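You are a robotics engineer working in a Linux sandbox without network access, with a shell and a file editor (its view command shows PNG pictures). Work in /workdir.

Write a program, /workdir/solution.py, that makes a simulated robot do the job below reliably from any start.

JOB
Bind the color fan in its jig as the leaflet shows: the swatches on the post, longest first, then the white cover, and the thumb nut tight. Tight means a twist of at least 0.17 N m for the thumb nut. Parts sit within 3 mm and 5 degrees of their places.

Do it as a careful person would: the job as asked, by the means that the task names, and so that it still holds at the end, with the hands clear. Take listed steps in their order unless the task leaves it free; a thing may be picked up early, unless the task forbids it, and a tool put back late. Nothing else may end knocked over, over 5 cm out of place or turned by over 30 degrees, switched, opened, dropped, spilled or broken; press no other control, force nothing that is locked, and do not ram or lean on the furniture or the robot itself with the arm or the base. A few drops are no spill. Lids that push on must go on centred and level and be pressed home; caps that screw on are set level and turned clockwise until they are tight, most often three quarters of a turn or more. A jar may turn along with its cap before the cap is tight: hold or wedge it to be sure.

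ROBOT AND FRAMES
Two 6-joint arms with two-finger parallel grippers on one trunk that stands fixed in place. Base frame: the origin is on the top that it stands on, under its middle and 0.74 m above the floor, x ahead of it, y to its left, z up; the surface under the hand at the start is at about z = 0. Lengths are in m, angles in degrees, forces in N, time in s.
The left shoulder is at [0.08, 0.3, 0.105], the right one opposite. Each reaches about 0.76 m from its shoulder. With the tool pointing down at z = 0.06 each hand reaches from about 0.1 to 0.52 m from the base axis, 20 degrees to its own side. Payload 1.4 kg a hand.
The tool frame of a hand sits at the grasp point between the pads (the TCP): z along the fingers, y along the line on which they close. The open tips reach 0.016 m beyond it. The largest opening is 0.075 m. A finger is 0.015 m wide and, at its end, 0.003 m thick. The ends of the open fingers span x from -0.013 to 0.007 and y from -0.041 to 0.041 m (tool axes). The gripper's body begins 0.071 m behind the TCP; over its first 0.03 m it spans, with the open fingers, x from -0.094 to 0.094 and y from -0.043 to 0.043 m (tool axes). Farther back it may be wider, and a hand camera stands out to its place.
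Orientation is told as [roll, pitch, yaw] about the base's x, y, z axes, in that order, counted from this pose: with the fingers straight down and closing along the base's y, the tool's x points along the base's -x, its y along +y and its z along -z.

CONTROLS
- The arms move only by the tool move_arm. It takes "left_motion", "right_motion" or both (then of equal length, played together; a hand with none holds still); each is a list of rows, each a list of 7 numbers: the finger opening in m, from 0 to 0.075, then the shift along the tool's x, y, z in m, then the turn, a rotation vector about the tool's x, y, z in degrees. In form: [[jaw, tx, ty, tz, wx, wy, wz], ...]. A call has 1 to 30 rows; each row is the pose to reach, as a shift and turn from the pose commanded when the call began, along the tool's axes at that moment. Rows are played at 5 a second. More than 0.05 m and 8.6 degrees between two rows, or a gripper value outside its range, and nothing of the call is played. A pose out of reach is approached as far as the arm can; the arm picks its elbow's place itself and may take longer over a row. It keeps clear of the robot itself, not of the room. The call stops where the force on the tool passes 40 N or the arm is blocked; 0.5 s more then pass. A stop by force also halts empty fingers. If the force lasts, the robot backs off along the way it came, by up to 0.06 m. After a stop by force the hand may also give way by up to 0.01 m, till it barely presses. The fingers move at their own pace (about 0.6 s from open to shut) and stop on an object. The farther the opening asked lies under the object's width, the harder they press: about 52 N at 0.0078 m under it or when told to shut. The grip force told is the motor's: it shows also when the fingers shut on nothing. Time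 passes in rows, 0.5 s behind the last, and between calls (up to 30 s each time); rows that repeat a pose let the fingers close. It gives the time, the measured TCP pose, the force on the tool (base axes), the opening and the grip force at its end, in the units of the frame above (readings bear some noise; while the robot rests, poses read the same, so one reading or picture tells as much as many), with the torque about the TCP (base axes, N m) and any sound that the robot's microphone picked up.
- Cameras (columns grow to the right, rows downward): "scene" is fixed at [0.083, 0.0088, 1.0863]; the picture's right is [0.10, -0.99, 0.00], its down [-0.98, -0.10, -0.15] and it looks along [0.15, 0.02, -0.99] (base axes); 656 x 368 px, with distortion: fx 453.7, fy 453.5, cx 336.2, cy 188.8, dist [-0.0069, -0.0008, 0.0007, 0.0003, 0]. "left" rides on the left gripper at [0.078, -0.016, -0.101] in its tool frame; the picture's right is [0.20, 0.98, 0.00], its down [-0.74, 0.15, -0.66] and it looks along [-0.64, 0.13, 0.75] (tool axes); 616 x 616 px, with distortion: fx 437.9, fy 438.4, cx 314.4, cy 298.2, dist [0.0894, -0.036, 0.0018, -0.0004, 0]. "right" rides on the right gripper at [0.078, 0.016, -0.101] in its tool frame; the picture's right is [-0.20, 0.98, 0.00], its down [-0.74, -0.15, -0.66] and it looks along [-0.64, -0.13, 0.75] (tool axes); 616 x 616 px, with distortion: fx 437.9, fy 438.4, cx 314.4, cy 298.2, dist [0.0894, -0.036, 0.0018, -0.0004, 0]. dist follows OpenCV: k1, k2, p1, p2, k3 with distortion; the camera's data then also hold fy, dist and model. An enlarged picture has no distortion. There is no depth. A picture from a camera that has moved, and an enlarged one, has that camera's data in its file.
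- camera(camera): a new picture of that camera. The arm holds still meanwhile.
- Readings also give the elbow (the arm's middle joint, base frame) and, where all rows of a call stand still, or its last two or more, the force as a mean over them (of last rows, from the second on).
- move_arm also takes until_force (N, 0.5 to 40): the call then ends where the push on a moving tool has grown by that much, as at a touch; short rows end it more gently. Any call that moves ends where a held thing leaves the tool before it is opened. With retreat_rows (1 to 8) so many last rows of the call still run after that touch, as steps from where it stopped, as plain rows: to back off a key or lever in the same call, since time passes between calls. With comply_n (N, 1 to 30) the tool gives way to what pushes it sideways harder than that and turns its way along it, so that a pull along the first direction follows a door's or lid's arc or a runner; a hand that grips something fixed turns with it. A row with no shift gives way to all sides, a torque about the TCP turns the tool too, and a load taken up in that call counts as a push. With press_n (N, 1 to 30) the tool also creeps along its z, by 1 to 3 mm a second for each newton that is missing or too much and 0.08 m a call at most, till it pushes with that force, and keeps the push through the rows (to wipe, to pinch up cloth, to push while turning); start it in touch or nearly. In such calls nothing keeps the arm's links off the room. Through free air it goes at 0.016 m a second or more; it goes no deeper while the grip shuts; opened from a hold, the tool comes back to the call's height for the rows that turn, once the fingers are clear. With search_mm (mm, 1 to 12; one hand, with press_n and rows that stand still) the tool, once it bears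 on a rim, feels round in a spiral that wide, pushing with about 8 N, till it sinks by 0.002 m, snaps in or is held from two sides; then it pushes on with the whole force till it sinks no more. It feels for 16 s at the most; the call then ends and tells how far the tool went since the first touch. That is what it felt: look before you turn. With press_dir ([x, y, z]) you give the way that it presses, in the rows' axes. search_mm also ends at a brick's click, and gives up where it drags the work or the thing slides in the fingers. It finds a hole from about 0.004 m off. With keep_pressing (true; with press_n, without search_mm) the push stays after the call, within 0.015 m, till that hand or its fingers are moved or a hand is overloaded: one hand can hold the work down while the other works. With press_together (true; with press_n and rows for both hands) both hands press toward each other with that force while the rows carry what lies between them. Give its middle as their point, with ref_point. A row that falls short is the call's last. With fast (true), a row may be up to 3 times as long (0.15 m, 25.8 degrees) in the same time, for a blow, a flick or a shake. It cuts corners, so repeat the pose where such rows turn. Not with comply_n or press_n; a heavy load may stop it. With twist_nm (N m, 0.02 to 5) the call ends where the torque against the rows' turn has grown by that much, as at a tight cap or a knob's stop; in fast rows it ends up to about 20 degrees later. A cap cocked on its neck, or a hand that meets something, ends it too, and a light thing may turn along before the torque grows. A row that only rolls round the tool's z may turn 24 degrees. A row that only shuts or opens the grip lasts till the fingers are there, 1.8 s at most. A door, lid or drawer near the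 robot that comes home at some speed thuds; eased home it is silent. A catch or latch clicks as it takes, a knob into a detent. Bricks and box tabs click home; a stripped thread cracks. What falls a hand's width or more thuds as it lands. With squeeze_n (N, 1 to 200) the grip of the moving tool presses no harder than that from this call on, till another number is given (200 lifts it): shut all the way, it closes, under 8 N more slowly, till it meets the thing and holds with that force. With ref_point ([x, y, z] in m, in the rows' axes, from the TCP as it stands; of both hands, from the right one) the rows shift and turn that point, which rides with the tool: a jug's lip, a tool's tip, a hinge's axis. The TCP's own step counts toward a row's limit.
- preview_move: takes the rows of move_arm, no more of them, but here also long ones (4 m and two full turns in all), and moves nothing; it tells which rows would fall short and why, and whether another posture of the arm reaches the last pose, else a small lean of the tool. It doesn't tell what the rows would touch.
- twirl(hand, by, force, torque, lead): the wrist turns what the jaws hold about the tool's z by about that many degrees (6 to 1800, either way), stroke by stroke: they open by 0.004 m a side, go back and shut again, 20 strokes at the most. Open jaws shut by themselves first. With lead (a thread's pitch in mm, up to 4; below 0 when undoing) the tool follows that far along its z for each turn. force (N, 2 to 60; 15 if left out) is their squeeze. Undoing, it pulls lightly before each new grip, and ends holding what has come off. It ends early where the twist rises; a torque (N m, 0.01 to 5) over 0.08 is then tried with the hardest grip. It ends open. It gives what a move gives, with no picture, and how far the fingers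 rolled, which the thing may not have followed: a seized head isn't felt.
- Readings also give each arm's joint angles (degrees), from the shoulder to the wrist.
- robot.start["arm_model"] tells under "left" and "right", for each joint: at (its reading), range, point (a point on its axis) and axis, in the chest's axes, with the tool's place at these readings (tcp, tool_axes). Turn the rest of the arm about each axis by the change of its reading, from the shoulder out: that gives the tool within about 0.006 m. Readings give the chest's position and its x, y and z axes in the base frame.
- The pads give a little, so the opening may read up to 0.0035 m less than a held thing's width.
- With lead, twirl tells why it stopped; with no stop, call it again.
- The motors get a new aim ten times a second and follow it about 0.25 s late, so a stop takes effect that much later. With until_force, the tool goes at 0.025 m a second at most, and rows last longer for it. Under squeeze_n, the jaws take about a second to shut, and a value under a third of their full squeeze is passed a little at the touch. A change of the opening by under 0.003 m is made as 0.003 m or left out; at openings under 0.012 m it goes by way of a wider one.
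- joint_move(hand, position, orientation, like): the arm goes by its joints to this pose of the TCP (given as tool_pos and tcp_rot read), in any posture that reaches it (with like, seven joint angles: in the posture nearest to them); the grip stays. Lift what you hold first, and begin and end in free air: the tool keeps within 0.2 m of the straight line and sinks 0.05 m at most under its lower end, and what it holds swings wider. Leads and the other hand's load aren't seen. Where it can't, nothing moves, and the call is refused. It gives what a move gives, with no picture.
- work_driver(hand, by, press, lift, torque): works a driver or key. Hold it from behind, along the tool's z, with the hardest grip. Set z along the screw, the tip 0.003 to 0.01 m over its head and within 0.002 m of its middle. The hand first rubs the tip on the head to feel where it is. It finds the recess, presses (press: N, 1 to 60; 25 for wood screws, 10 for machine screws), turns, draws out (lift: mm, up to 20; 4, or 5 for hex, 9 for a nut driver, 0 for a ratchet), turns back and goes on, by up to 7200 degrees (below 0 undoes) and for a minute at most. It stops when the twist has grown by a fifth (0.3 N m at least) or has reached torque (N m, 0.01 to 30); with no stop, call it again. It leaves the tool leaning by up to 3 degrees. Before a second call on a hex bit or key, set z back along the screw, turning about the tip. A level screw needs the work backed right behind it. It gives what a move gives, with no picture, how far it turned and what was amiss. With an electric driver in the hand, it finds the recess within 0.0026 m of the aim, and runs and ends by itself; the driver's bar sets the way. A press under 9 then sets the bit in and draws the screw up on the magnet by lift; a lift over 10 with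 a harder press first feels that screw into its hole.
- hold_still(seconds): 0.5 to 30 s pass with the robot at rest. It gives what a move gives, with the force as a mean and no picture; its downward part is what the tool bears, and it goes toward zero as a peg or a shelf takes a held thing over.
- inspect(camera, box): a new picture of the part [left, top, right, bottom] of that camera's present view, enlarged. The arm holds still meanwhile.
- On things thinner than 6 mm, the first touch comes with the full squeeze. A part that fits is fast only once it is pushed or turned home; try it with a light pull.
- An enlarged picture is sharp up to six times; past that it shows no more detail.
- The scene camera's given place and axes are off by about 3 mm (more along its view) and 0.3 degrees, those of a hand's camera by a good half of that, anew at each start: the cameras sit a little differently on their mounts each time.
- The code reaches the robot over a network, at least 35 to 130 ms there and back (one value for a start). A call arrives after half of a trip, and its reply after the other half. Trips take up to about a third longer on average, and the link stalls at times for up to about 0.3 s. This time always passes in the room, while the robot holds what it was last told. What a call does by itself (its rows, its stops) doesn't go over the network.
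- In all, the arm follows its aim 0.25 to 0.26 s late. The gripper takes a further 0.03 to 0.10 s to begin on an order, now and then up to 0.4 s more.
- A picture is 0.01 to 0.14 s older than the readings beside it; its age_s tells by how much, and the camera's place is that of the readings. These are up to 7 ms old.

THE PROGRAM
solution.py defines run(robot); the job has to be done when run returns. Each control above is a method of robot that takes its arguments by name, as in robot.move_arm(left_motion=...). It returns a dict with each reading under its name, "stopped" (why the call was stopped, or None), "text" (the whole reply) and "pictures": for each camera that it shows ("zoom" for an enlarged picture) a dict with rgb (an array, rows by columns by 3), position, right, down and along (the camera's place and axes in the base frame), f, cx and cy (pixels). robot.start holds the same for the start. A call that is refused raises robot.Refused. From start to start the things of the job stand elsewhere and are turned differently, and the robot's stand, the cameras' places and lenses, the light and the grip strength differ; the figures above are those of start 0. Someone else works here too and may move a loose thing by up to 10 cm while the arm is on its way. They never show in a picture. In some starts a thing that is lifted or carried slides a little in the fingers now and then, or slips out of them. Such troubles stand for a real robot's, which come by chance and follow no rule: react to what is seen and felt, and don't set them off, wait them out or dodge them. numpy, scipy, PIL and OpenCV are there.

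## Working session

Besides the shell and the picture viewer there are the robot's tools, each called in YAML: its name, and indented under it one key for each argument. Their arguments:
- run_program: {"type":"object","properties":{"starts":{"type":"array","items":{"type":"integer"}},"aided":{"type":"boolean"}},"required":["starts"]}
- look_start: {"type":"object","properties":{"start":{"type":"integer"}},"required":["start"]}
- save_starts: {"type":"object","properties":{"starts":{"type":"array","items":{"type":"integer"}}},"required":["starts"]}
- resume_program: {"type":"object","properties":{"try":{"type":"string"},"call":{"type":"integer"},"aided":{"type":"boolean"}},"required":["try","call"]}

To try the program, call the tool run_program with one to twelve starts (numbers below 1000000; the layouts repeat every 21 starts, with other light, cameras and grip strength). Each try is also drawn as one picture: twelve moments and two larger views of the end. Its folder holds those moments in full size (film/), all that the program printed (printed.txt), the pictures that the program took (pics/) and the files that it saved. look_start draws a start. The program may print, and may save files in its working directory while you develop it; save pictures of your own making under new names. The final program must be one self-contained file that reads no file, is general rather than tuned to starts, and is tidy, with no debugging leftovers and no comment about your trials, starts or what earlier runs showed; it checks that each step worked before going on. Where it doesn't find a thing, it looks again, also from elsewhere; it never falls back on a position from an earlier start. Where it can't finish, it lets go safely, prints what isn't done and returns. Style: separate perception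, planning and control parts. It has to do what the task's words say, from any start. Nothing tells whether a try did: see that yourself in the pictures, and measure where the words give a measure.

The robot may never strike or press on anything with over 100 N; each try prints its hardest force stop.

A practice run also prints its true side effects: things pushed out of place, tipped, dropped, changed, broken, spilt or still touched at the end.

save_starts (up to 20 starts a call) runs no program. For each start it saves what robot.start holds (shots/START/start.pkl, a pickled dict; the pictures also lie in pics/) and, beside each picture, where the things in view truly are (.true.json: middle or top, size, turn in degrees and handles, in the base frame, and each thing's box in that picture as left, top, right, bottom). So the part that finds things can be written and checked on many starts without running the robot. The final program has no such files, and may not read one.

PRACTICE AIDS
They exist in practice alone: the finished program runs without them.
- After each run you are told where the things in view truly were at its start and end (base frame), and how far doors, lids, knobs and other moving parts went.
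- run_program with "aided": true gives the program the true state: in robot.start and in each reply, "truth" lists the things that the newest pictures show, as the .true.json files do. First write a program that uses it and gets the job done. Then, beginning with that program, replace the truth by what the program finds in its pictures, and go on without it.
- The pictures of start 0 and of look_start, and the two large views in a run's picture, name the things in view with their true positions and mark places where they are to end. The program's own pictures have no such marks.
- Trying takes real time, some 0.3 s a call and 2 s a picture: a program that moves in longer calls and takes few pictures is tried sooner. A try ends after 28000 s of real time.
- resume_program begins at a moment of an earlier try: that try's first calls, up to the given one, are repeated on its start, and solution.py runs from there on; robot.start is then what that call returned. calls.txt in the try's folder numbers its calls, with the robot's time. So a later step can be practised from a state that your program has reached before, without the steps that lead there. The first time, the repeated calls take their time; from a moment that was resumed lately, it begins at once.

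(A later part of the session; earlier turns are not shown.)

```bash
cd /workdir; cat dev/p5_plan.py
```

```text
# --------------------------------------------------------------------------------------
# Planning: grasps, places and routes
# --------------------------------------------------------------------------------------

Box = namedtuple("Box", "inverse half berth skin")  # berth: the gap that is liked round its rounded skin
Grasp = namedtuple("Grasp", "pose cost")            # the tool's pose in the part's frame
Plan = namedtuple("Plan", "side grasp spot")        # no spot: the part goes onto the post

FOLDED = np.radians([0.0, -12, 112, 78, 90, 0])
PARKED = FOLDED + np.radians([-90, 0, 0, 0, 0, 0])
OUTWARD = np.radians(-40)                           # beyond this bearing the room is unknown: swing folded
INWARD = np.radians(35)                             # beyond this one the folded arm nears the trunk
HOVER = 0.072                                       # the fingertips' height over the table, on the way
ABOVE_POST = POST_TOP + 0.012
LONGEST_STROKE = 180
TURNING_PITCHES = (-35, -20, 0, 20, 40)             # the hand's leans for turning a fallen nut
TURNING_BERTH = 0.02                                # leaning so far, its body comes down among the things


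def lookouts(bearings, rolls, shoulder=-28, elbow=105):
    """Hands and postures from which to look round; the hand is high, and near its shoulder unless told otherwise."""
    return [(side, np.radians([bearing, shoulder, elbow, 84, 90, roll]))
            for side, bearing, roll in itertools.product(("left", "right"), bearings, rolls)]


SURVEY = lookouts((45, 0, -45), (0,))
SEARCH = lookouts((45, 0, -45), (-90, 0, 90)) + lookouts((22, -22, -67), (-90, 0, 90)) \
    + lookouts((30, 0, -30), (-50, 0, 50), 5, 60)


def box(pose, xs, ys, zs, berth=0.003, skin=0.0):
    limits = np.array([xs, ys, zs], float)
    return Box(inverse(pose @ shift(*limits.mean(1))), np.ptp(limits, axis=1) / 2, berth, skin)


def part_box(part, pose):
    return box(pose, (-part.back, part.length - part.back), (-part.width / 2, part.width / 2), (0, part.height))


def opening_for(part):
    return part.width + 0.016


def hand_spheres(gap):
    """Rows of x, y, z and radius, in the tool's frame, that fill the hand."""
    rows = [(x, y, -0.084, 0.027) for x in (-0.076, -0.044, -0.012) for y in (-0.03, 0, 0.03)]
    rows += [(-0.044, 0, z, 0.045) for z in (-0.12, -0.16)]
    rows += [(0.085, y, -0.109, 0.028) for y in (-0.016, 0.016)] + [(0.04, 0, -0.115, 0.025)]
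    for z in (0.0145, 0.011, 0.006, 0.0, -0.008, -0.018, -0.03, -0.045, -0.06):
        x0, x1, thick = (np.interp(-z, -FINGER[:, 0], FINGER[:, k]) for k in (1, 2, 3))
        for x in np.linspace(x0 + thick / 2, x1 - thick / 2, 4):
            rows += [(x, side * (gap + thick) / 2, z, thick / 2) for side in (-1, 1)]
    return np.array(rows)


def grasp_pose(x, heading, pitch, roll, depth):
    """The tool with its fingertips at x of the part, the lowest of them `depth` under it.

    With no heading the camera is on the side of the hole; pitch lowers the camera.
    """
    rotation = turn(Z, heading) @ turn(Y, -pitch) @ turn(X, roll) @ FINGERS_DOWN
    lowest = carry(rotation, box_corners(FINGER[0, 1:3], (0,), (0,)))[:, 2].min()
    return shift(x, 0, -depth - lowest) @ rotation @ shift(z=-TIP)


def grasps_of(part, for_post, shallow=False):
    """Ways to hold a part. Those for the post keep the hole in view and the hand nearly upright.

    Shallow ones do not reach under the part. The cover needs them: its seat is just under the post's step.
    """
    if part is NUT:
        leans = [(0, 0)] if for_post else itertools.product((-25, 0, 15, 30, 40, 45), (-14, 0, 14))
        return [Grasp(grasp_pose(0, heading, pitch, roll, -part.foot), abs(pitch) / 20 + abs(roll) / 10)
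                for pitch, roll in leans for heading in range(0, 360, 10)]
    pitches = np.arange(-20, 41, 10) if for_post else (-40, -35, *range(-30, 41, 10))
    places = np.arange(0 if for_post else -0.010, 0.056, 0.005)
    depths = (0.0,) if shallow or (for_post and part is COVER) else (0.0025, 0.0)
    grasps = []
    for heading, pitch, roll, x, depth in itertools.product(
            (0, 180), pitches, (0,) if for_post else (-14, 0, 14), places, depths):
        if depth or not roll:
            cost = (pitch / 25) ** 2 + abs(roll) / 5 + abs(x - (0.035 if heading else 0.015)) / 0.04
            grasps.append(Grasp(grasp_pose(x, heading, pitch, roll, depth), cost + (not depth)))
    return grasps


NUT_GRASP = grasp_pose(0, 0, 0, 0, -NUT.foot)


def across_wheel(place, pitch, depth=0.0047):
    """The pitched tool with the lowest corner of its fingertips under a level pose at the wheel's middle."""
    return place @ grasp_pose(0.0065 * np.sin(np.radians(pitch)), 0, pitch, 0, depth)


def depth_of(part, grasp):
    """How far the fingertips reach under a part that is held in this pose."""
    tips = box_corners(FINGER[0, 1:3], (-part.width / 2, part.width / 2), (TIP,))
    return -carry(grasp, tips)[:, 2].min()


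def letting_go(part, grasp):
    """The tool's pose over a part's place with the fingertips just clear of what lies below."""
    return shift(z=max(0.0, depth_of(part, grasp) + 0.0005)) @ grasp


def raised(angles, degrees):
    """Joint angles with the whole arm tipped up at the shoulder."""
    return angles - np.radians([0, degrees, 0, 0, 0, 0])


def distances(points, obstacle):
    """Signed distances from points to a box."""
    beyond = np.abs(carry(obstacle.inverse, points)) - obstacle.half
    return np.linalg.norm(np.maximum(beyond, 0), axis=-1) + np.minimum(beyond.max(-1), 0) - obstacle.skin


class Planner:
    """Chooses grasps and routes that keep the arms off the things on the map."""

    def __init__(self, world, arms):
        self.world, self.arms = world, arms
        self.failures = []  # parts with the plans that did not work out

    def obstacles(self, side, without=None):
        world, origin = self.world, np.eye(4)
        boxes = [box(origin, (-2, 2), (-2, 2), (-1, 0)), box(origin, (-0.06, 0.06), (-0.06, 0.06), (0, 1))]
        for name, arm in self.arms.items():
            radius, top = (0.05, SHOULDER_HEIGHT) if name == side else (0.125, 0.4)
            boxes.append(box(shift(*arm.base), (0, 0), (0, 0), (0, top), skin=radius))
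        if world.leaflet is not None:
            board = world.leaflet @ turn(Y, np.degrees(np.arctan2(*LEAFLET_TOP)))
            half = LEAFLET_WIDTH / 2
            boxes.append(box(board, (0, 0.1), (-half, half), (0, np.hypot(*LEAFLET_TOP)), 0.025))
        if world.jig is not None:
            rim = POCKET_Y + 0.007
            boxes += [box(world.jig, PLATE_X, (-PLATE_Y, PLATE_Y), (0, PLATE_TOP)),
                      box(world.jig, np.add(POCKET_X, (-0.007, 0.007)), (-rim, rim), (0, SWATCHES[0].seat))]
            boxes += [box(world.jig @ shift(*at), (-radius, radius), (-radius, radius), (0, top))
                      for at, radius, top in [(0 * Z, POST_RADIUS, POST_TOP)]
                      + [(pin, PIN_RADIUS, PIN_TOP) for pin in PINS]]
            boxes += [part_box(part, world.jig @ shift(z=part.seat)) for part in world.stack]
        for part, pose in world.rests.items():
            for x in part.length / 2 - part.back + np.array([-RAIL_OFFSET, RAIL_OFFSET]):
                boxes.append(box(pose, (x - RAIL_WIDTH / 2, x + RAIL_WIDTH / 2), (-0.036, 0.036), (-RAIL_TOP, 0)))
        return boxes + [part_box(part, pose) for part, pose in world.loose.items() if part is not without]

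    def clearances(self, side, angles, spheres, boxes):
        """The gap between the arm and each box, for each row of joint angles."""
        tools, joints = self.arms[side].posture(angles)
        shares = np.linspace(0, 1, 5)[:, None]
        forearm = joints[:, None, 2] * (1 - shares) + joints[:, None, 3] * shares
        hand = spheres[:, :3] @ tools[:, :3, :3].transpose(0, 2, 1) + tools[:, None, :3, 3]
        centres = np.concatenate([hand, forearm, joints[:, 4:5]], 1)
        radii = np.r_[spheres[:, 3], np.full(6, 0.05)]
        return np.array([(distances(centres, obstacle) - radii).min(1) for obstacle in boxes]).T

    def costs(self, side, part, tools, rise=0.015, berth=0.0):
        """How awkward it is to work at each tool pose and to rise from it; infinite where it can't be."""
        arm = self.arms[side]
        angles, room = arm.solve(tools)
        room = np.minimum(room, arm.solve(shift(z=rise) @ tools)[1])
        costs = np.full(len(tools), np.inf)
        leeway = arm.leeway(angles)
        reached = (room > 3.5) & (leeway > 0.003)
        if reached.any():
            boxes = self.obstacles(side, part)
            spheres = np.vstack([hand_spheres(part.width), hand_spheres(opening_for(part))])
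            gaps = self.clearances(side, angles[reached], spheres, boxes)
            berths = np.array([boxes[0].berth] + [max(obstacle.berth, berth) for obstacle in boxes[1:]])
            elbow = np.degrees(angles[reached, 2])
            strains = [3 - room[reached] / 4, 200 * (0.018 - leeway[reached]), (48 - elbow) / 3, (elbow - 132) / 4]
            total = 250 * np.clip(berths - gaps, 0, None).sum(1) + np.clip(strains, 0, None).sum(0)
            costs[reached] = np.where(gaps.min(1) > -0.001, total, np.inf)
        return costs

    def costs_at_post(self, side, part, grasps):
        costs = np.array([grasp.cost for grasp in grasps])
        if part is NUT:
            first, angle = self.nut_stroke(side)
            nut = self.world.loose[NUT]
            if self.world.is_on_post(NUT, nut):
                start = self.world.jig @ turn(Z, first) @ NUT_GRASP
                costs = costs + [gap_between(start, nut @ grasp.pose)[1] / 10 for grasp in grasps]
            return costs + (LONGEST_STROKE / angle if angle >= 60 else np.inf)
        seats = np.array([self.world.jig @ shift(z=part.seat) @ letting_go(part, g.pose) for g in grasps])
        return costs + self.costs(side, part, seats, ABOVE_POST - part.seat)

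    def distrust(self, side, part, grasps):
        """Further costs for grasps that are like those that have failed."""
        poses = np.array([grasp.pose for grasp in grasps])
        costs = np.zeros(len(poses))
        for failed_part, plan in self.failures:
            if failed_part is part and plan.side == side:
                unlike = (poses - plan.grasp.pose) / (0.4, 0.4, 0.4, 0.02)
                costs += np.exp(-0.5 * np.sum(unlike ** 2, (1, 2)))
        return costs

    def choose(self, part):
        """The best way to bring a part to the post: at once, or by way of a spot on the table."""
        pose = self.world.loose[part]
        if has_fallen(part, pose):
            return self.righting()
        grasps = grasps_of(part, True, self.world.is_on_post(part, pose))
        at_post = {side: self.costs_at_post(side, part, grasps) + self.distrust(side, part, grasps)
                   for side in self.arms}
        cost, side, grasp = self.cheapest(part, pose, grasps, at_post)
        plans = [(cost, Plan(side, grasp, None))] if np.isfinite(cost) else []
        if plans and (cost < 7 or self.world.is_on_post(part, pose)):
            return plans[0][1]
        fetches = grasps_of(part, False)
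        tools = pose @ np.array([grasp.pose for grasp in fetches])
        at_start = {side: self.costs(side, part, tools) + self.distrust(side, part, fetches)
                    + [grasp.cost for grasp in fetches] for side in self.arms}
        for spot in self.free_spots(part):
            onward = self.cheapest(part, spot, grasps, at_post)[0]
            if np.isfinite(onward):
                cost, side, grasp = self.cheapest(part, spot, fetches, at_start, setting_down=True)
                if np.isfinite(cost):
                    plans.append((cost + onward + 3 * gap_between(pose, spot)[0], Plan(side, grasp, spot)))
                    if len(plans) >= 12:
                        break
        return min(plans, key=lambda plan: plan[0])[1] if plans else None

    def righting(self):
        """The best way to bring the fallen nut nearer to upright.

        The hand takes it leaning one way and sets it down leaning the other way, which makes a quarter
        turn. Where the hand cannot lean enough, the nut only goes to a place where it can.
        """
        nut = self.world.loose[NUT]
        along_axis = flat(carry(nut, middle_of(NUT)), np.degrees(np.arctan2(nut[1, 2], nut[0, 2])))
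        depth = 0.0047 if lean_of(nut) > 135 else 0.007
        poses = [turn(Z, spin) @ inverse(nut) @ across_wheel(along_axis @ turn(Z, yaw), pitch, depth)
                 for spin in range(0, 360, 15) for yaw in (0, 180) for pitch in TURNING_PITCHES]
        tools, grasps = nut @ np.array(poses), [Grasp(pose, 0) for pose in poses]
        plans = []
        for side in self.arms:
            place, cost = self.turning_place(side)
            costs = cost + self.costs(side, NUT, tools, berth=TURNING_BERTH) + 5 * np.abs(tools[:, 2, 1]) \
                + 3 * self.distrust(side, NUT, grasps)
            for i, pitch in itertools.product(np.flatnonzero(np.isfinite(costs)), TURNING_PITCHES):
                spot = grounded(NUT, across_wheel(place, pitch) @ inverse(grasps[i].pose))
                final = round(lean_of(at_rest(NUT, spot)))
                if -6 < lean_of(spot) - final < (16 if final else 31):
                    plans.append((costs[i] + (final + lean_of(spot)) / 20, Plan(side, grasps[i], spot)))
        return min(plans, key=lambda plan: plan[0])[1] if plans else None

    def turning_place(self, side):
        """The best free place for the nut's wheel at which a hand can lean fully both ways, and its cost."""
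        places = [shift(z=middle_of(NUT)[2]) @ spot for spot in self.free_spots(NUT)]
        if not places:
            return None, np.inf
        costs = [5 * gap_between(place, self.world.jig)[0] for place in places]
        for pitch in (min(TURNING_PITCHES), max(TURNING_PITCHES)):
            tools = np.array([across_wheel(place, pitch, 0.007) for place in places])
            costs = costs + self.costs(side, NUT, tools, berth=TURNING_BERTH)
        return places[costs.argmin()], costs.min()

    def cost_of_taking(self, part, plan):
        return self.costs(plan.side, part, [self.world.loose[part] @ plan.grasp.pose])[0]

    def cheapest(self, part, pose, grasps, other_costs, setting_down=False):
        """The hand and grasp with the least cost at `pose` and at the other end of the way."""
        best = (np.inf, None, None)
        for side, others in other_costs.items():
            usable = [i for i in np.argsort(others)[:120] if np.isfinite(others[i])]
            if usable:
                tools = [letting_go(part, grasps[i].pose) if setting_down else grasps[i].pose for i in usable]
                costs = others[usable] + self.costs(side, part, pose @ np.array(tools))
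                if costs.min() < best[0]:
                    best = (costs.min(), side, grasps[usable[costs.argmin()]])
        return best

    def free_spots(self, part):
        """Poses on the bare table between the things, those near the jig and in line with it first."""
        world = self.world
        known = [arm.base for arm in self.arms.values()] + [world.jig[:3, 3]]
        known += [pose[:3, 3] for pose in world.rests.values()]
        if world.leaflet is not None:
            known += list(carry(world.leaflet, leaflet_body()))
        hull = cv2.convexHull(np.array(known, np.float32)[:, :2].copy())
        boxes = [obstacle for side in self.arms for obstacle in self.obstacles(side, part)[1:]]
        rim = rim_of(part, 0.012)[0]
        yaws = yaw_of(world.jig) + (np.arange(0, 360, 30) if part is NUT else np.arange(-90, 91, 30))
        spots = np.array([flat((x, y, 0), yaw) for x in np.arange(0.14, 0.6, 0.03)
                          for y in np.arange(-0.6, 0.6, 0.03) for yaw in yaws])
        outlines = rim @ spots[:, :3, :3].transpose(0, 2, 1) + spots[:, None, :3, 3] + 0.002 * Z
        free = np.min([distances(outlines, obstacle).min(1) for obstacle in boxes], 0) > 0.025
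        spots = [spot for spot, outline in zip(spots[free], outlines[free])
                 if all(cv2.pointPolygonTest(hull, point[:2].tolist(), False) > 0 for point in outline[::3])]
        return sorted(spots, key=lambda spot: gap_between(spot, world.jig)[0] + gap_between(spot, world.jig)[1] / 900)

    def suits_post(self, side, part, held):
        """Whether a part can go onto the post as it now lies in the fingers."""
        grasp = inverse(held)
        if part is NUT:
            return lean_of(grasp @ FINGERS_DOWN) < 12
        return depth_of(part, grasp) < 0.009 and np.isfinite(self.costs_at_post(side, part, [Grasp(grasp, 0)])[0])

    def spot_for(self, side, part, held, near):
        """The free spot nearest to a pose on which a hand can set down what it holds; None if there is none."""
        spots = sorted(self.free_spots(part), key=lambda spot: gap_between(spot, near)[0])
        costs = self.costs(side, part, np.array(spots) @ letting_go(part, inverse(held))) if spots else []
        return next((spot for spot, cost in zip(spots, costs) if cost < 2), None)

    def jig_view(self, side, height):
        """Joint angles from which a hand's camera has the post and an end of the jig in view."""
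        grasps = grasps_of(COVER, True)
        grasp = grasps[self.costs_at_post(side, COVER, grasps).argmin()]
        return self.hover(side, self.world.jig @ shift(z=POST_TOP) @ grasp.pose, height)

    def part_view(self, side, tool):
        """Joint angles over a grasp; a leaning hand is drawn back, to keep the part in its camera's view."""
        return self.hover(side, shift(*-0.04 * tool[:2, 2]) @ tool)

    def nut_stroke(self, side):
        """The longest clockwise stroke of a hand at the nut on the post: its first heading and its angle."""
        headings = np.arange(360, 0, -10)
        tools = np.array([self.world.jig @ flat(NUT.seat * Z, heading) @ NUT_GRASP for heading in headings])
        free = np.tile(self.costs(side, NUT, tools, ABOVE_POST - NUT.seat) < 1.5, 2)
        counts = [np.argmin(free[first:]) for first in range(len(headings))]
        angle = 10 * (max(counts) - 1)
        spare = max(0, angle - LONGEST_STROKE)
        return headings[np.argmax(counts)] - spare / 2, angle - spare

    def is_roomy(self, side, angles, spheres):
        return self.clearances(side, angles, spheres, self.obstacles(side)).min() > 0.03

    def hover(self, side, tool, height=HOVER):
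        """Joint angles over a tool pose; what is out of reach straight up is made up by the shoulder."""
        arm = self.arms[side]
        rise = max(height - carry(tool, TIP * Z)[2], 0.01)
        shares = np.linspace(1, 0, 6)
        angles, room = arm.solve([shift(z=share * rise) @ tool for share in shares])
        room = np.minimum(room, (np.degrees(angles[:, 2]) - STRETCHED) / 6)
        best = np.argmax(np.minimum(room, 2) + 1e-3 * shares)
        angles[best, 1] -= (1 - shares[best]) * rise / np.hypot(*(tool[:2, 3] - arm.base[:2]))
        return angles[best]

    def route(self, side, start, goal, spheres, without=None):
        """Joint angles to pass through on the shortest clear way by higher postures. None if there is none."""
        boxes = self.obstacles(side, without)
        needed = np.minimum(self.clearances(side, [start, goal], spheres, boxes).min(0) - 0.002, 0.02)
        stops = [start, goal] + [raised(end, degrees) for end in (start, goal) for degrees in (5, 12, 25)]
        first_folded = len(stops)
        stops += [raised(np.r_[bearing, FOLDED[1:5], end[5]], degrees) for end in (start, goal)
                  for bearing in (end[0], np.clip(end[0], OUTWARD, INWARD)) for degrees in (0, 20)]
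        lengths = np.abs(np.array(stops)[:, None] - stops).max(2)

        def is_clear(a, b):
            bearings = stops[a][0], stops[b][0]
            unmapped = self.world.jig is None or min(bearings) < OUTWARD
            if unmapped and np.ptp(bearings) > 0.01 and min(a, b) < first_folded:
                return False
            path = np.linspace(stops[a], stops[b], int(lengths[a, b] / 0.03) + 2)
            return (self.clearances(side, path, spheres, boxes) > needed).all()

        queue, reached = [(0, 0, [0])], set()
        while queue:
            _, length, way = heapq.heappop(queue)
            if way[-1] not in reached and (way == [0] or is_clear(*way[-2:])):
                if way[-1] == 1:
                    return [stops[i] for i in way[1:]]
                reached.add(way[-1])
                for i, further in enumerate(length + lengths[way[-1]] + 0.1):
                    heapq.heappush(queue, (further + lengths[i, 1], further, way + [i]))
        return None
```

```bash
cd /workdir; grep -n "_in_" solution.py | head; cat dev/p2_fit.py dev/p4_arm.py
```

```text
5:Poses are 4 x 4 matrices; a_in_b is the pose of a in the frame of b.
1118:    def learn(self, angles, read, thing_in_tool, thing, covariance):
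1121:            return to_step(inverse(thing) @ self.true_pose(angles, read, errors) @ thing_in_tool)
# --------------------------------------------------------------------------------------
# Perception: pictures and the fitting of outlines
# --------------------------------------------------------------------------------------

class Picture:
    """A picture with its camera; `hidden` marks the pixels that the robot itself covers."""

    def __init__(self, data):
        self.rgb = np.ascontiguousarray(data["rgb"], np.float32)
        axes = np.array([data["right"], data["down"], data["along"]]).T
        self.pose = frame(Rotation.from_matrix(axes).as_matrix(), data["position"])
        self.focal = np.array([data["f"], data.get("fy", data["f"])])
        self.centre = np.array([data["cx"], data["cy"]])
        self.dist = data.get("dist")
        self.hidden = np.zeros(self.rgb.shape[:2], np.uint8)

    def pixels(self, points):
        """Where points, given in the camera's frame, appear."""
        xy = points[..., :2] / np.maximum(points[..., 2:], 1e-3)
        if self.dist is not None:
            k1, k2, p1, p2, k3 = self.dist
            x, y = xy[..., 0], xy[..., 1]
            r2 = np.minimum(x * x + y * y, 1.5)
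            gain = 1 + r2 * (k1 + r2 * (k2 + r2 * k3))
            xy = np.stack([x * gain + 2 * p1 * x * y + p2 * (r2 + 2 * x * x),
                           y * gain + p1 * (r2 + 2 * y * y) + 2 * p2 * x * y], -1)
        return np.clip(xy * self.focal + self.centre, -2e4, 2e4)

    def colours(self, pixels):
        grid = pixels.reshape(len(pixels), -1, 2).astype(np.float32)
        found = cv2.remap(self.rgb, grid, None, cv2.INTER_LINEAR, borderMode=cv2.BORDER_REPLICATE)
        return found.reshape(pixels.shape[:-1] + (3,))

    def shows(self, pixels, hidden=None):
        hidden = self.hidden if hidden is None else hidden
        u, v = np.moveaxis(np.rint(pixels).astype(int), -1, 0)
        height, width = hidden.shape
        inside = (u >= 1) & (v >= 1) & (u < width - 1) & (v < height - 1)
        return inside & (hidden[np.clip(v, 0, height - 1), np.clip(u, 0, width - 1)] == 0)

    def table_colour(self):
        """The middle one of the picture's greyish colours."""
        colours = self.rgb[::4, ::4][self.hidden[::4, ::4] == 0]
        high, low = colours.max(1), colours.min(1)
        grey = colours[(high > 50) & (low > 0.66 * high)]
        return np.median(grey, 0) if len(grey) > 100 else np.full(3, 128.0)

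    def hide(self, bodies, margin):
        """Mark convex bodies, given in the map's frame, as hidden."""
        self.hidden = self.covered_by([carry(inverse(self.pose), b) for b in bodies], margin)

    def covered_by(self, bodies, margin=0.0):
        """`hidden` with convex bodies added, each given by points in the camera's frame."""
        mask = self.hidden.copy()
        for body in bodies:
            body = body[body[:, 2] > 0.01]
            if len(body) < 3:
                continue
            hull = cv2.convexHull(np.rint(self.pixels(body)).astype(np.int32))
            cv2.fillConvexPoly(mask, hull, 1)
            width = int(2 * margin * self.focal[0] / body[:, 2].mean())
            if width:
                cv2.polylines(mask, [hull], True, 1, min(width, 200))
        return mask


# Points on edges, with the edge's direction and the way from the inside to the outside.
# `measure` turns colours into a number that falls by about one across such an edge.
Edges = namedtuple("Edges", "name points along outward measure")
Fit = namedtuple("Fit", "pose covariance found expected")


def ring_edges(name, centre, radius, measure, inward=False, count=16):
    outward = circle(1.0, count)
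    return Edges(name, centre + radius * outward, np.cross(Z, outward),
                 -outward if inward else outward, measure)


def line_edges(name, start, end, outward, measure, pitch=0.002):
    start, end = np.array(start, float), np.array(end, float)
    count = max(2, int(np.linalg.norm(end - start) / pitch + 0.3))
    points = start + (np.arange(count)[:, None] + 0.5) / count * (end - start)
    return Edges(name, points, np.tile(unit(end - start), (count, 1)),
                 np.tile(outward, (count, 1)), measure)


def some_edges(edges, keep):
    return edges._replace(points=edges.points[keep], along=edges.along[keep],
                          outward=edges.outward[keep])


def trace_edges(picture, pose, edges, reach, hidden):
    """Search across each edge point, `reach` metres to either side, for the edge in the picture.

    Returns the points in view, the edge's pixels, its normals and which were found.
    """
    points = carry(pose, edges.points)
    pixels = picture.pixels(points)
    along = unit(picture.pixels(carry(pose, edges.points + 1e-4 * edges.along)) - pixels)
    normal = along[:, ::-1] * [1, -1]
    outward = picture.pixels(carry(pose, edges.points + 1e-4 * edges.outward)) - pixels
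    normal *= np.where(np.sum(normal * outward, 1) < 0, -1, 1)[:, None]
    seen = (points[:, 2] > 0.02) & picture.shows(pixels + 4 * normal, hidden) \
        & picture.shows(pixels - 4 * normal, hidden)
    if not seen.any():
        return None
    pixels, along, normal = pixels[seen], along[seen], normal[seen]
    width = np.clip(reach * picture.focal[0] / points[seen, 2], 1.5, 60)[:, None]
    steps = np.arange(-np.ceil(width.max()) - 4, np.ceil(width.max()) + 4.1, 0.5)
    across = pixels[:, None] + steps[:, None] * normal[:, None]
    colours = np.mean([picture.colours(across + k * along[:, None]) for k in (-1.5, 0, 1.5)], 0)
    offsets = np.arange(-3, 3.1, 0.5)
    kernel = -offsets * np.exp(-0.5 * (offsets / 1.2) ** 2)
    kernel /= kernel[kernel > 0].sum()
    fall = cv2.filter2D(edges.measure(colours).astype(np.float32), -1, kernel[None],
                        borderType=cv2.BORDER_REPLICATE)
    peak = np.zeros(fall.shape, bool)
    peak[:, 1:-1] = (fall[:, 1:-1] >= fall[:, :-2]) & (fall[:, 1:-1] > fall[:, 2:])
    usable = peak & (np.abs(steps) <= width) & picture.shows(across, hidden)
    rating = np.where(usable, fall * np.exp(-0.5 * (steps / width) ** 2), 0)
    best = np.clip(rating.argmax(1), 1, len(steps) - 2)
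    rows = np.arange(len(best))
    before, top, after = (fall[rows, best + k] for k in (-1, 0, 1))
    fine = 0.25 * (before - after) / np.minimum(before - 2 * top + after, -1e-6)
    where = steps[best] + np.clip(fine, -0.5, 0.5)
    found = (rating[rows, best] > 0) & (top > 0.15)
    return edges.points[seen], pixels + where[:, None] * normal, normal, found


def fit_outline(picture, outline, prior, covariance, reaches, bodies=(), hidden=None, start=None):
    """The pose of a thing in the camera's frame that lays its edges on those in the picture.

    `outline(eye, reach)` gives the edges as seen from the point `eye` of the thing's frame;
    `bodies` are convex bodies in that frame which hide some of them.
    """
    pose = prior if start is None else start
    belief = np.linalg.inv(covariance)
    result = Fit(pose, covariance, {}, {})
    for reach in reaches:
        mask = picture.covered_by([carry(pose, body) for body in bodies], 0.0007)
        if hidden is not None:
            mask |= hidden
        traced = [(edges.name, trace_edges(picture, pose, edges, reach, mask))
                  for edges in outline(inverse(pose)[:3, 3], reach) if len(edges.points)]
        traced = [(name, trace) for name, trace in traced if trace is not None]
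        if not traced:
            break
        names = np.concatenate([[name] * len(trace[0]) for name, trace in traced])
        points, pixels, normal, found = (np.concatenate(c) for c in zip(*[t for _, t in traced]))
        per_metre = picture.focal[0] / carry(pose, points)[:, 2]

        def misses(guess):
            return np.sum((picture.pixels(carry(guess, points)) - pixels) * normal, 1)

        for share in (1.0, 0.6, 0.4, 0.3, 0.25):
            miss = misses(pose)
            slopes = np.array([misses(pose @ from_step(s * 1e-5)) - miss
                               for s in np.eye(6)]).T / 1e-5
            scale = np.maximum(share * reach * per_metre, 0.7)
            weight = found / (1 + (miss / scale) ** 2) ** 2 / np.maximum(0.5 * scale, 1.0) ** 2
            knowledge = belief + slopes.T @ (slopes * weight[:, None])
            pull = belief @ to_step(inverse(prior) @ pose) + slopes.T @ (weight * miss)
            pose = pose @ from_step(-np.linalg.solve(knowledge, pull))
        good = found & (np.abs(misses(pose)) < np.maximum(0.0004 * per_metre, 1.0))
        kinds = sorted(set(names))
        result = Fit(pose, np.linalg.inv(knowledge),
                     {kind: int(good[names == kind].sum()) for kind in kinds},
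                     {kind: int((names == kind).sum()) for kind in kinds})
    return result


def agreement(fit, *kinds):
    """The share of the expected edge points that were found where the fit puts them."""
    kinds = kinds or fit.expected
    return sum(fit.found.get(k, 0) for k in kinds) / max(1, sum(fit.expected.get(k, 0) for k in kinds))


def rating(fit, par=0.6):
    """By how many the edge points that were found exceed a share of the expected ones."""
    return sum(fit.found.values()) - par * sum(fit.expected.values())


# --------------------------------------------------------------------------------------
# Planning: the arm
# --------------------------------------------------------------------------------------

JOINTS = [0, 1, 3, 4, 5, 6]

# The robot keeps the axis of an arm's base out of these spheres round the hand: x, y, z, radius.
GUARD = np.array([(-0.020, 0, -0.055, 0.128), (0.060, 0, -0.040, 0.099)]
                 + [(x, y, z, 0.101) for x, z in ((-0.045, -0.07), (-0.04, -0.11)) for y in (-0.03, 0.03)]
                 + [(-0.010, y, -0.050, 0.096) for y in (-0.03, 0.03)])
SHOULDER_HEIGHT = 0.105
STRETCHED = 30  # with the elbow straighter than this, the joints' friction reads as a large force on the tool


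class Arm:
    """Kinematics of one arm, and a running estimate of how it differs from its readings.

    `errors` holds six joint offsets (radians), two factors for the sag under the arm's own
    weight, and the shift of the arm's base against the frame in which the things are mapped.
    """

    def __init__(self, model, chest):
        self.reference = np.radians(np.array(model["at"])[JOINTS])
        self.limits = np.radians(np.array(model["range"])[JOINTS])
        self.limits[2, 0] = np.radians(STRETCHED)
        self.points = np.array(model["point"])[JOINTS] + chest
        self.axes = unit(np.array(model["axis"])[JOINTS])
        self.tool = frame(Rotation.from_matrix(np.array(model["tool_axes"]).T).as_matrix(),
                          np.array(model["tcp"]) + chest)
        self.base = self.points[0] * [1, 1, 0]
        self.forget()

    def forget(self):
        """Go back to what is known of such an arm before it has been watched."""
        self.errors = np.r_[np.radians([0, -0.8, 0, -0.8, 0, 0, 0.1, 0.5]), 0, 0, 0]
        self.doubt = np.diag(np.r_[np.radians([1, 1, 1.2, 2, 2.5, 3, 0.05, 0.3]),
                                   0.007, 0.007, 0.002] ** 2)

    def chain(self, angles):
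        """Tool poses, joint points and joint axes for rows of joint angles."""
        angles = np.atleast_2d(angles)
        pose = np.tile(np.eye(4), (len(angles), 1, 1))
        points, axes = np.zeros((2, len(angles), 6, 3))
        for j, (point, axis) in enumerate(zip(self.points, self.axes)):
            axes[:, j] = pose[:, :3, :3] @ axis
            points[:, j] = pose[:, :3, :3] @ point + pose[:, :3, 3]
            joint = np.tile(np.eye(4), (len(angles), 1, 1))
            turned = np.outer(angles[:, j] - self.reference[j], axis)
            joint[:, :3, :3] = Rotation.from_rotvec(turned).as_matrix()
            joint[:, :3, 3] = point - joint[:, :3, :3] @ point
            pose = pose @ joint
        return pose @ self.tool, points, axes

    def bend(self, angles, errors):
        """By how much the links are turned further than the motors read."""
        tool, points, axes = self.chain(angles)
        gripper = tool[:, :3, 3] - 0.11 * tool[:, :3, 2]
        hand = [(4.4, points[:, 4]), (8.8, gripper)]
        links = [(11.8, points[:, 1:3].mean(1)), (9.8, points[:, 2:4].mean(1))]
        bend = np.tile(errors[:6], (len(tool), 1))
        for j, factor, weights in ((1, errors[6], links + hand), (3, errors[7], hand)):
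            torque = sum(np.cross(at - points[:, j], -newtons * Z) for newtons, at in weights)
            bend[:, j] += factor * np.sum(torque * axes[:, j], 1)
        return bend

    def posture(self, angles, errors=None):
        """True tool poses and joint points for rows of motor angles."""
        errors = self.errors if errors is None else errors
        tool, points, _ = self.chain(np.atleast_2d(angles) + self.bend(angles, errors))
        return shift(*errors[8:]) @ tool, points + errors[8:]

    def true_pose(self, angles, read, errors=None):
        return self.posture(angles, errors)[0][0] @ inverse(self.chain(angles)[0][0]) @ read

    def bodies(self, angles):
        """Convex bodies, in the map's frame, that cover the arm."""
        tool, points = self.posture(angles)
        cube = 0.042 * box_corners((-1, 1), (-1, 1), (-1, 1))
        links = [np.vstack([a + cube, b + cube]) for a, b in zip(points[0], points[0, 1:])]
        hand = [box_corners((-0.10, 0.012), (-0.07, 0.07), (-0.17, TIP)),
                box_corners((0, 0.105), (-0.035, 0.035), (-0.13, -0.09))]
        return links + [carry(tool[0], body) for body in hand]

    def solve(self, poses):
        """Motor angles for true tool poses, and the room to the nearest joint limit in degrees."""
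        goals = shift(*-self.errors[8:]) @ np.array(poses).reshape(-1, 4, 4)
        angles = self.first_guess(goals)
        for _ in range(14):
            tool, points, axes = self.chain(angles)
            twist = Rotation.from_matrix(goals[:, :3, :3] @ tool[:, :3, :3].transpose(0, 2, 1))
            miss = np.c_[goals[:, :3, 3] - tool[:, :3, 3], 0.2 * twist.as_rotvec()]
            rates = np.concatenate([np.cross(axes, tool[:, None, :3, 3] - points), 0.2 * axes], 2)
            step = np.linalg.solve(rates @ rates.transpose(0, 2, 1) + 1e-5 * np.eye(6),
                                   rates @ miss[..., None])[..., 0]
            angles += step * 0.5 / np.maximum(np.abs(step).max(1, keepdims=True), 0.5)
        angles[:, 5] = np.radians(wrap(np.degrees(angles[:, 5])))
        angles -= self.bend(angles, self.errors)
        room = np.degrees(np.minimum(angles - self.limits[:, 0], self.limits[:, 1] - angles).min(1))
        return angles, np.where(np.linalg.norm(miss, axis=1) < 3e-4, room, -90.0)

    def leeway(self, angles):
        """For rows of motor angles, how far the hand is from where the robot would stop it short of the base."""
        tools = self.chain(angles)[0]
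        centres = GUARD[:, :3] @ tools[:, :3, :3].transpose(0, 2, 1) + tools[:, None, :3, 3] - self.base
        centres[..., 2] = np.maximum(centres[..., 2] - SHOULDER_HEIGHT, 0)
        return (np.linalg.norm(centres, axis=2) - GUARD[:, 3]).min(1)

    def first_guess(self, goals):
        wrist = goals[:, :3, 3] - 0.166 * goals[:, :3, 2] - self.base
        bearing = np.arctan2(wrist[:, 1], wrist[:, 0])
        roll = np.arctan2(-goals[:, 1, 0], -goals[:, 0, 0]) - bearing
        angles = np.tile(np.radians([0.0, 20, 85, 65, 90, 0]), (len(goals), 1))
        angles[:, 0] = bearing * np.sign(self.axes[0, 2])
        angles[:, 5] = np.radians(wrap(np.degrees(roll))) * -np.sign(self.axes[0, 2])
        return angles

    def learn(self, angles, read, thing_in_tool, thing, covariance):
        """Refine `errors` from the sight of a thing whose pose is known within `covariance`."""
        def miss(errors):
            return to_step(inverse(thing) @ self.true_pose(angles, read, errors) @ thing_in_tool)

        now = miss(self.errors)
        slopes = np.array([miss(self.errors + 1e-5 * s) - now for s in np.eye(11)]).T / 1e-5
        total = slopes @ self.doubt @ slopes.T + covariance + spread(0.0012, 0.35, 0.35)
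        if now @ np.linalg.solve(total, now) > 60:
            return
        gain = self.doubt @ slopes.T @ np.linalg.inv(total)
        self.errors = self.errors - gain @ now
        self.doubt = self.doubt - gain @ slopes @ self.doubt
```

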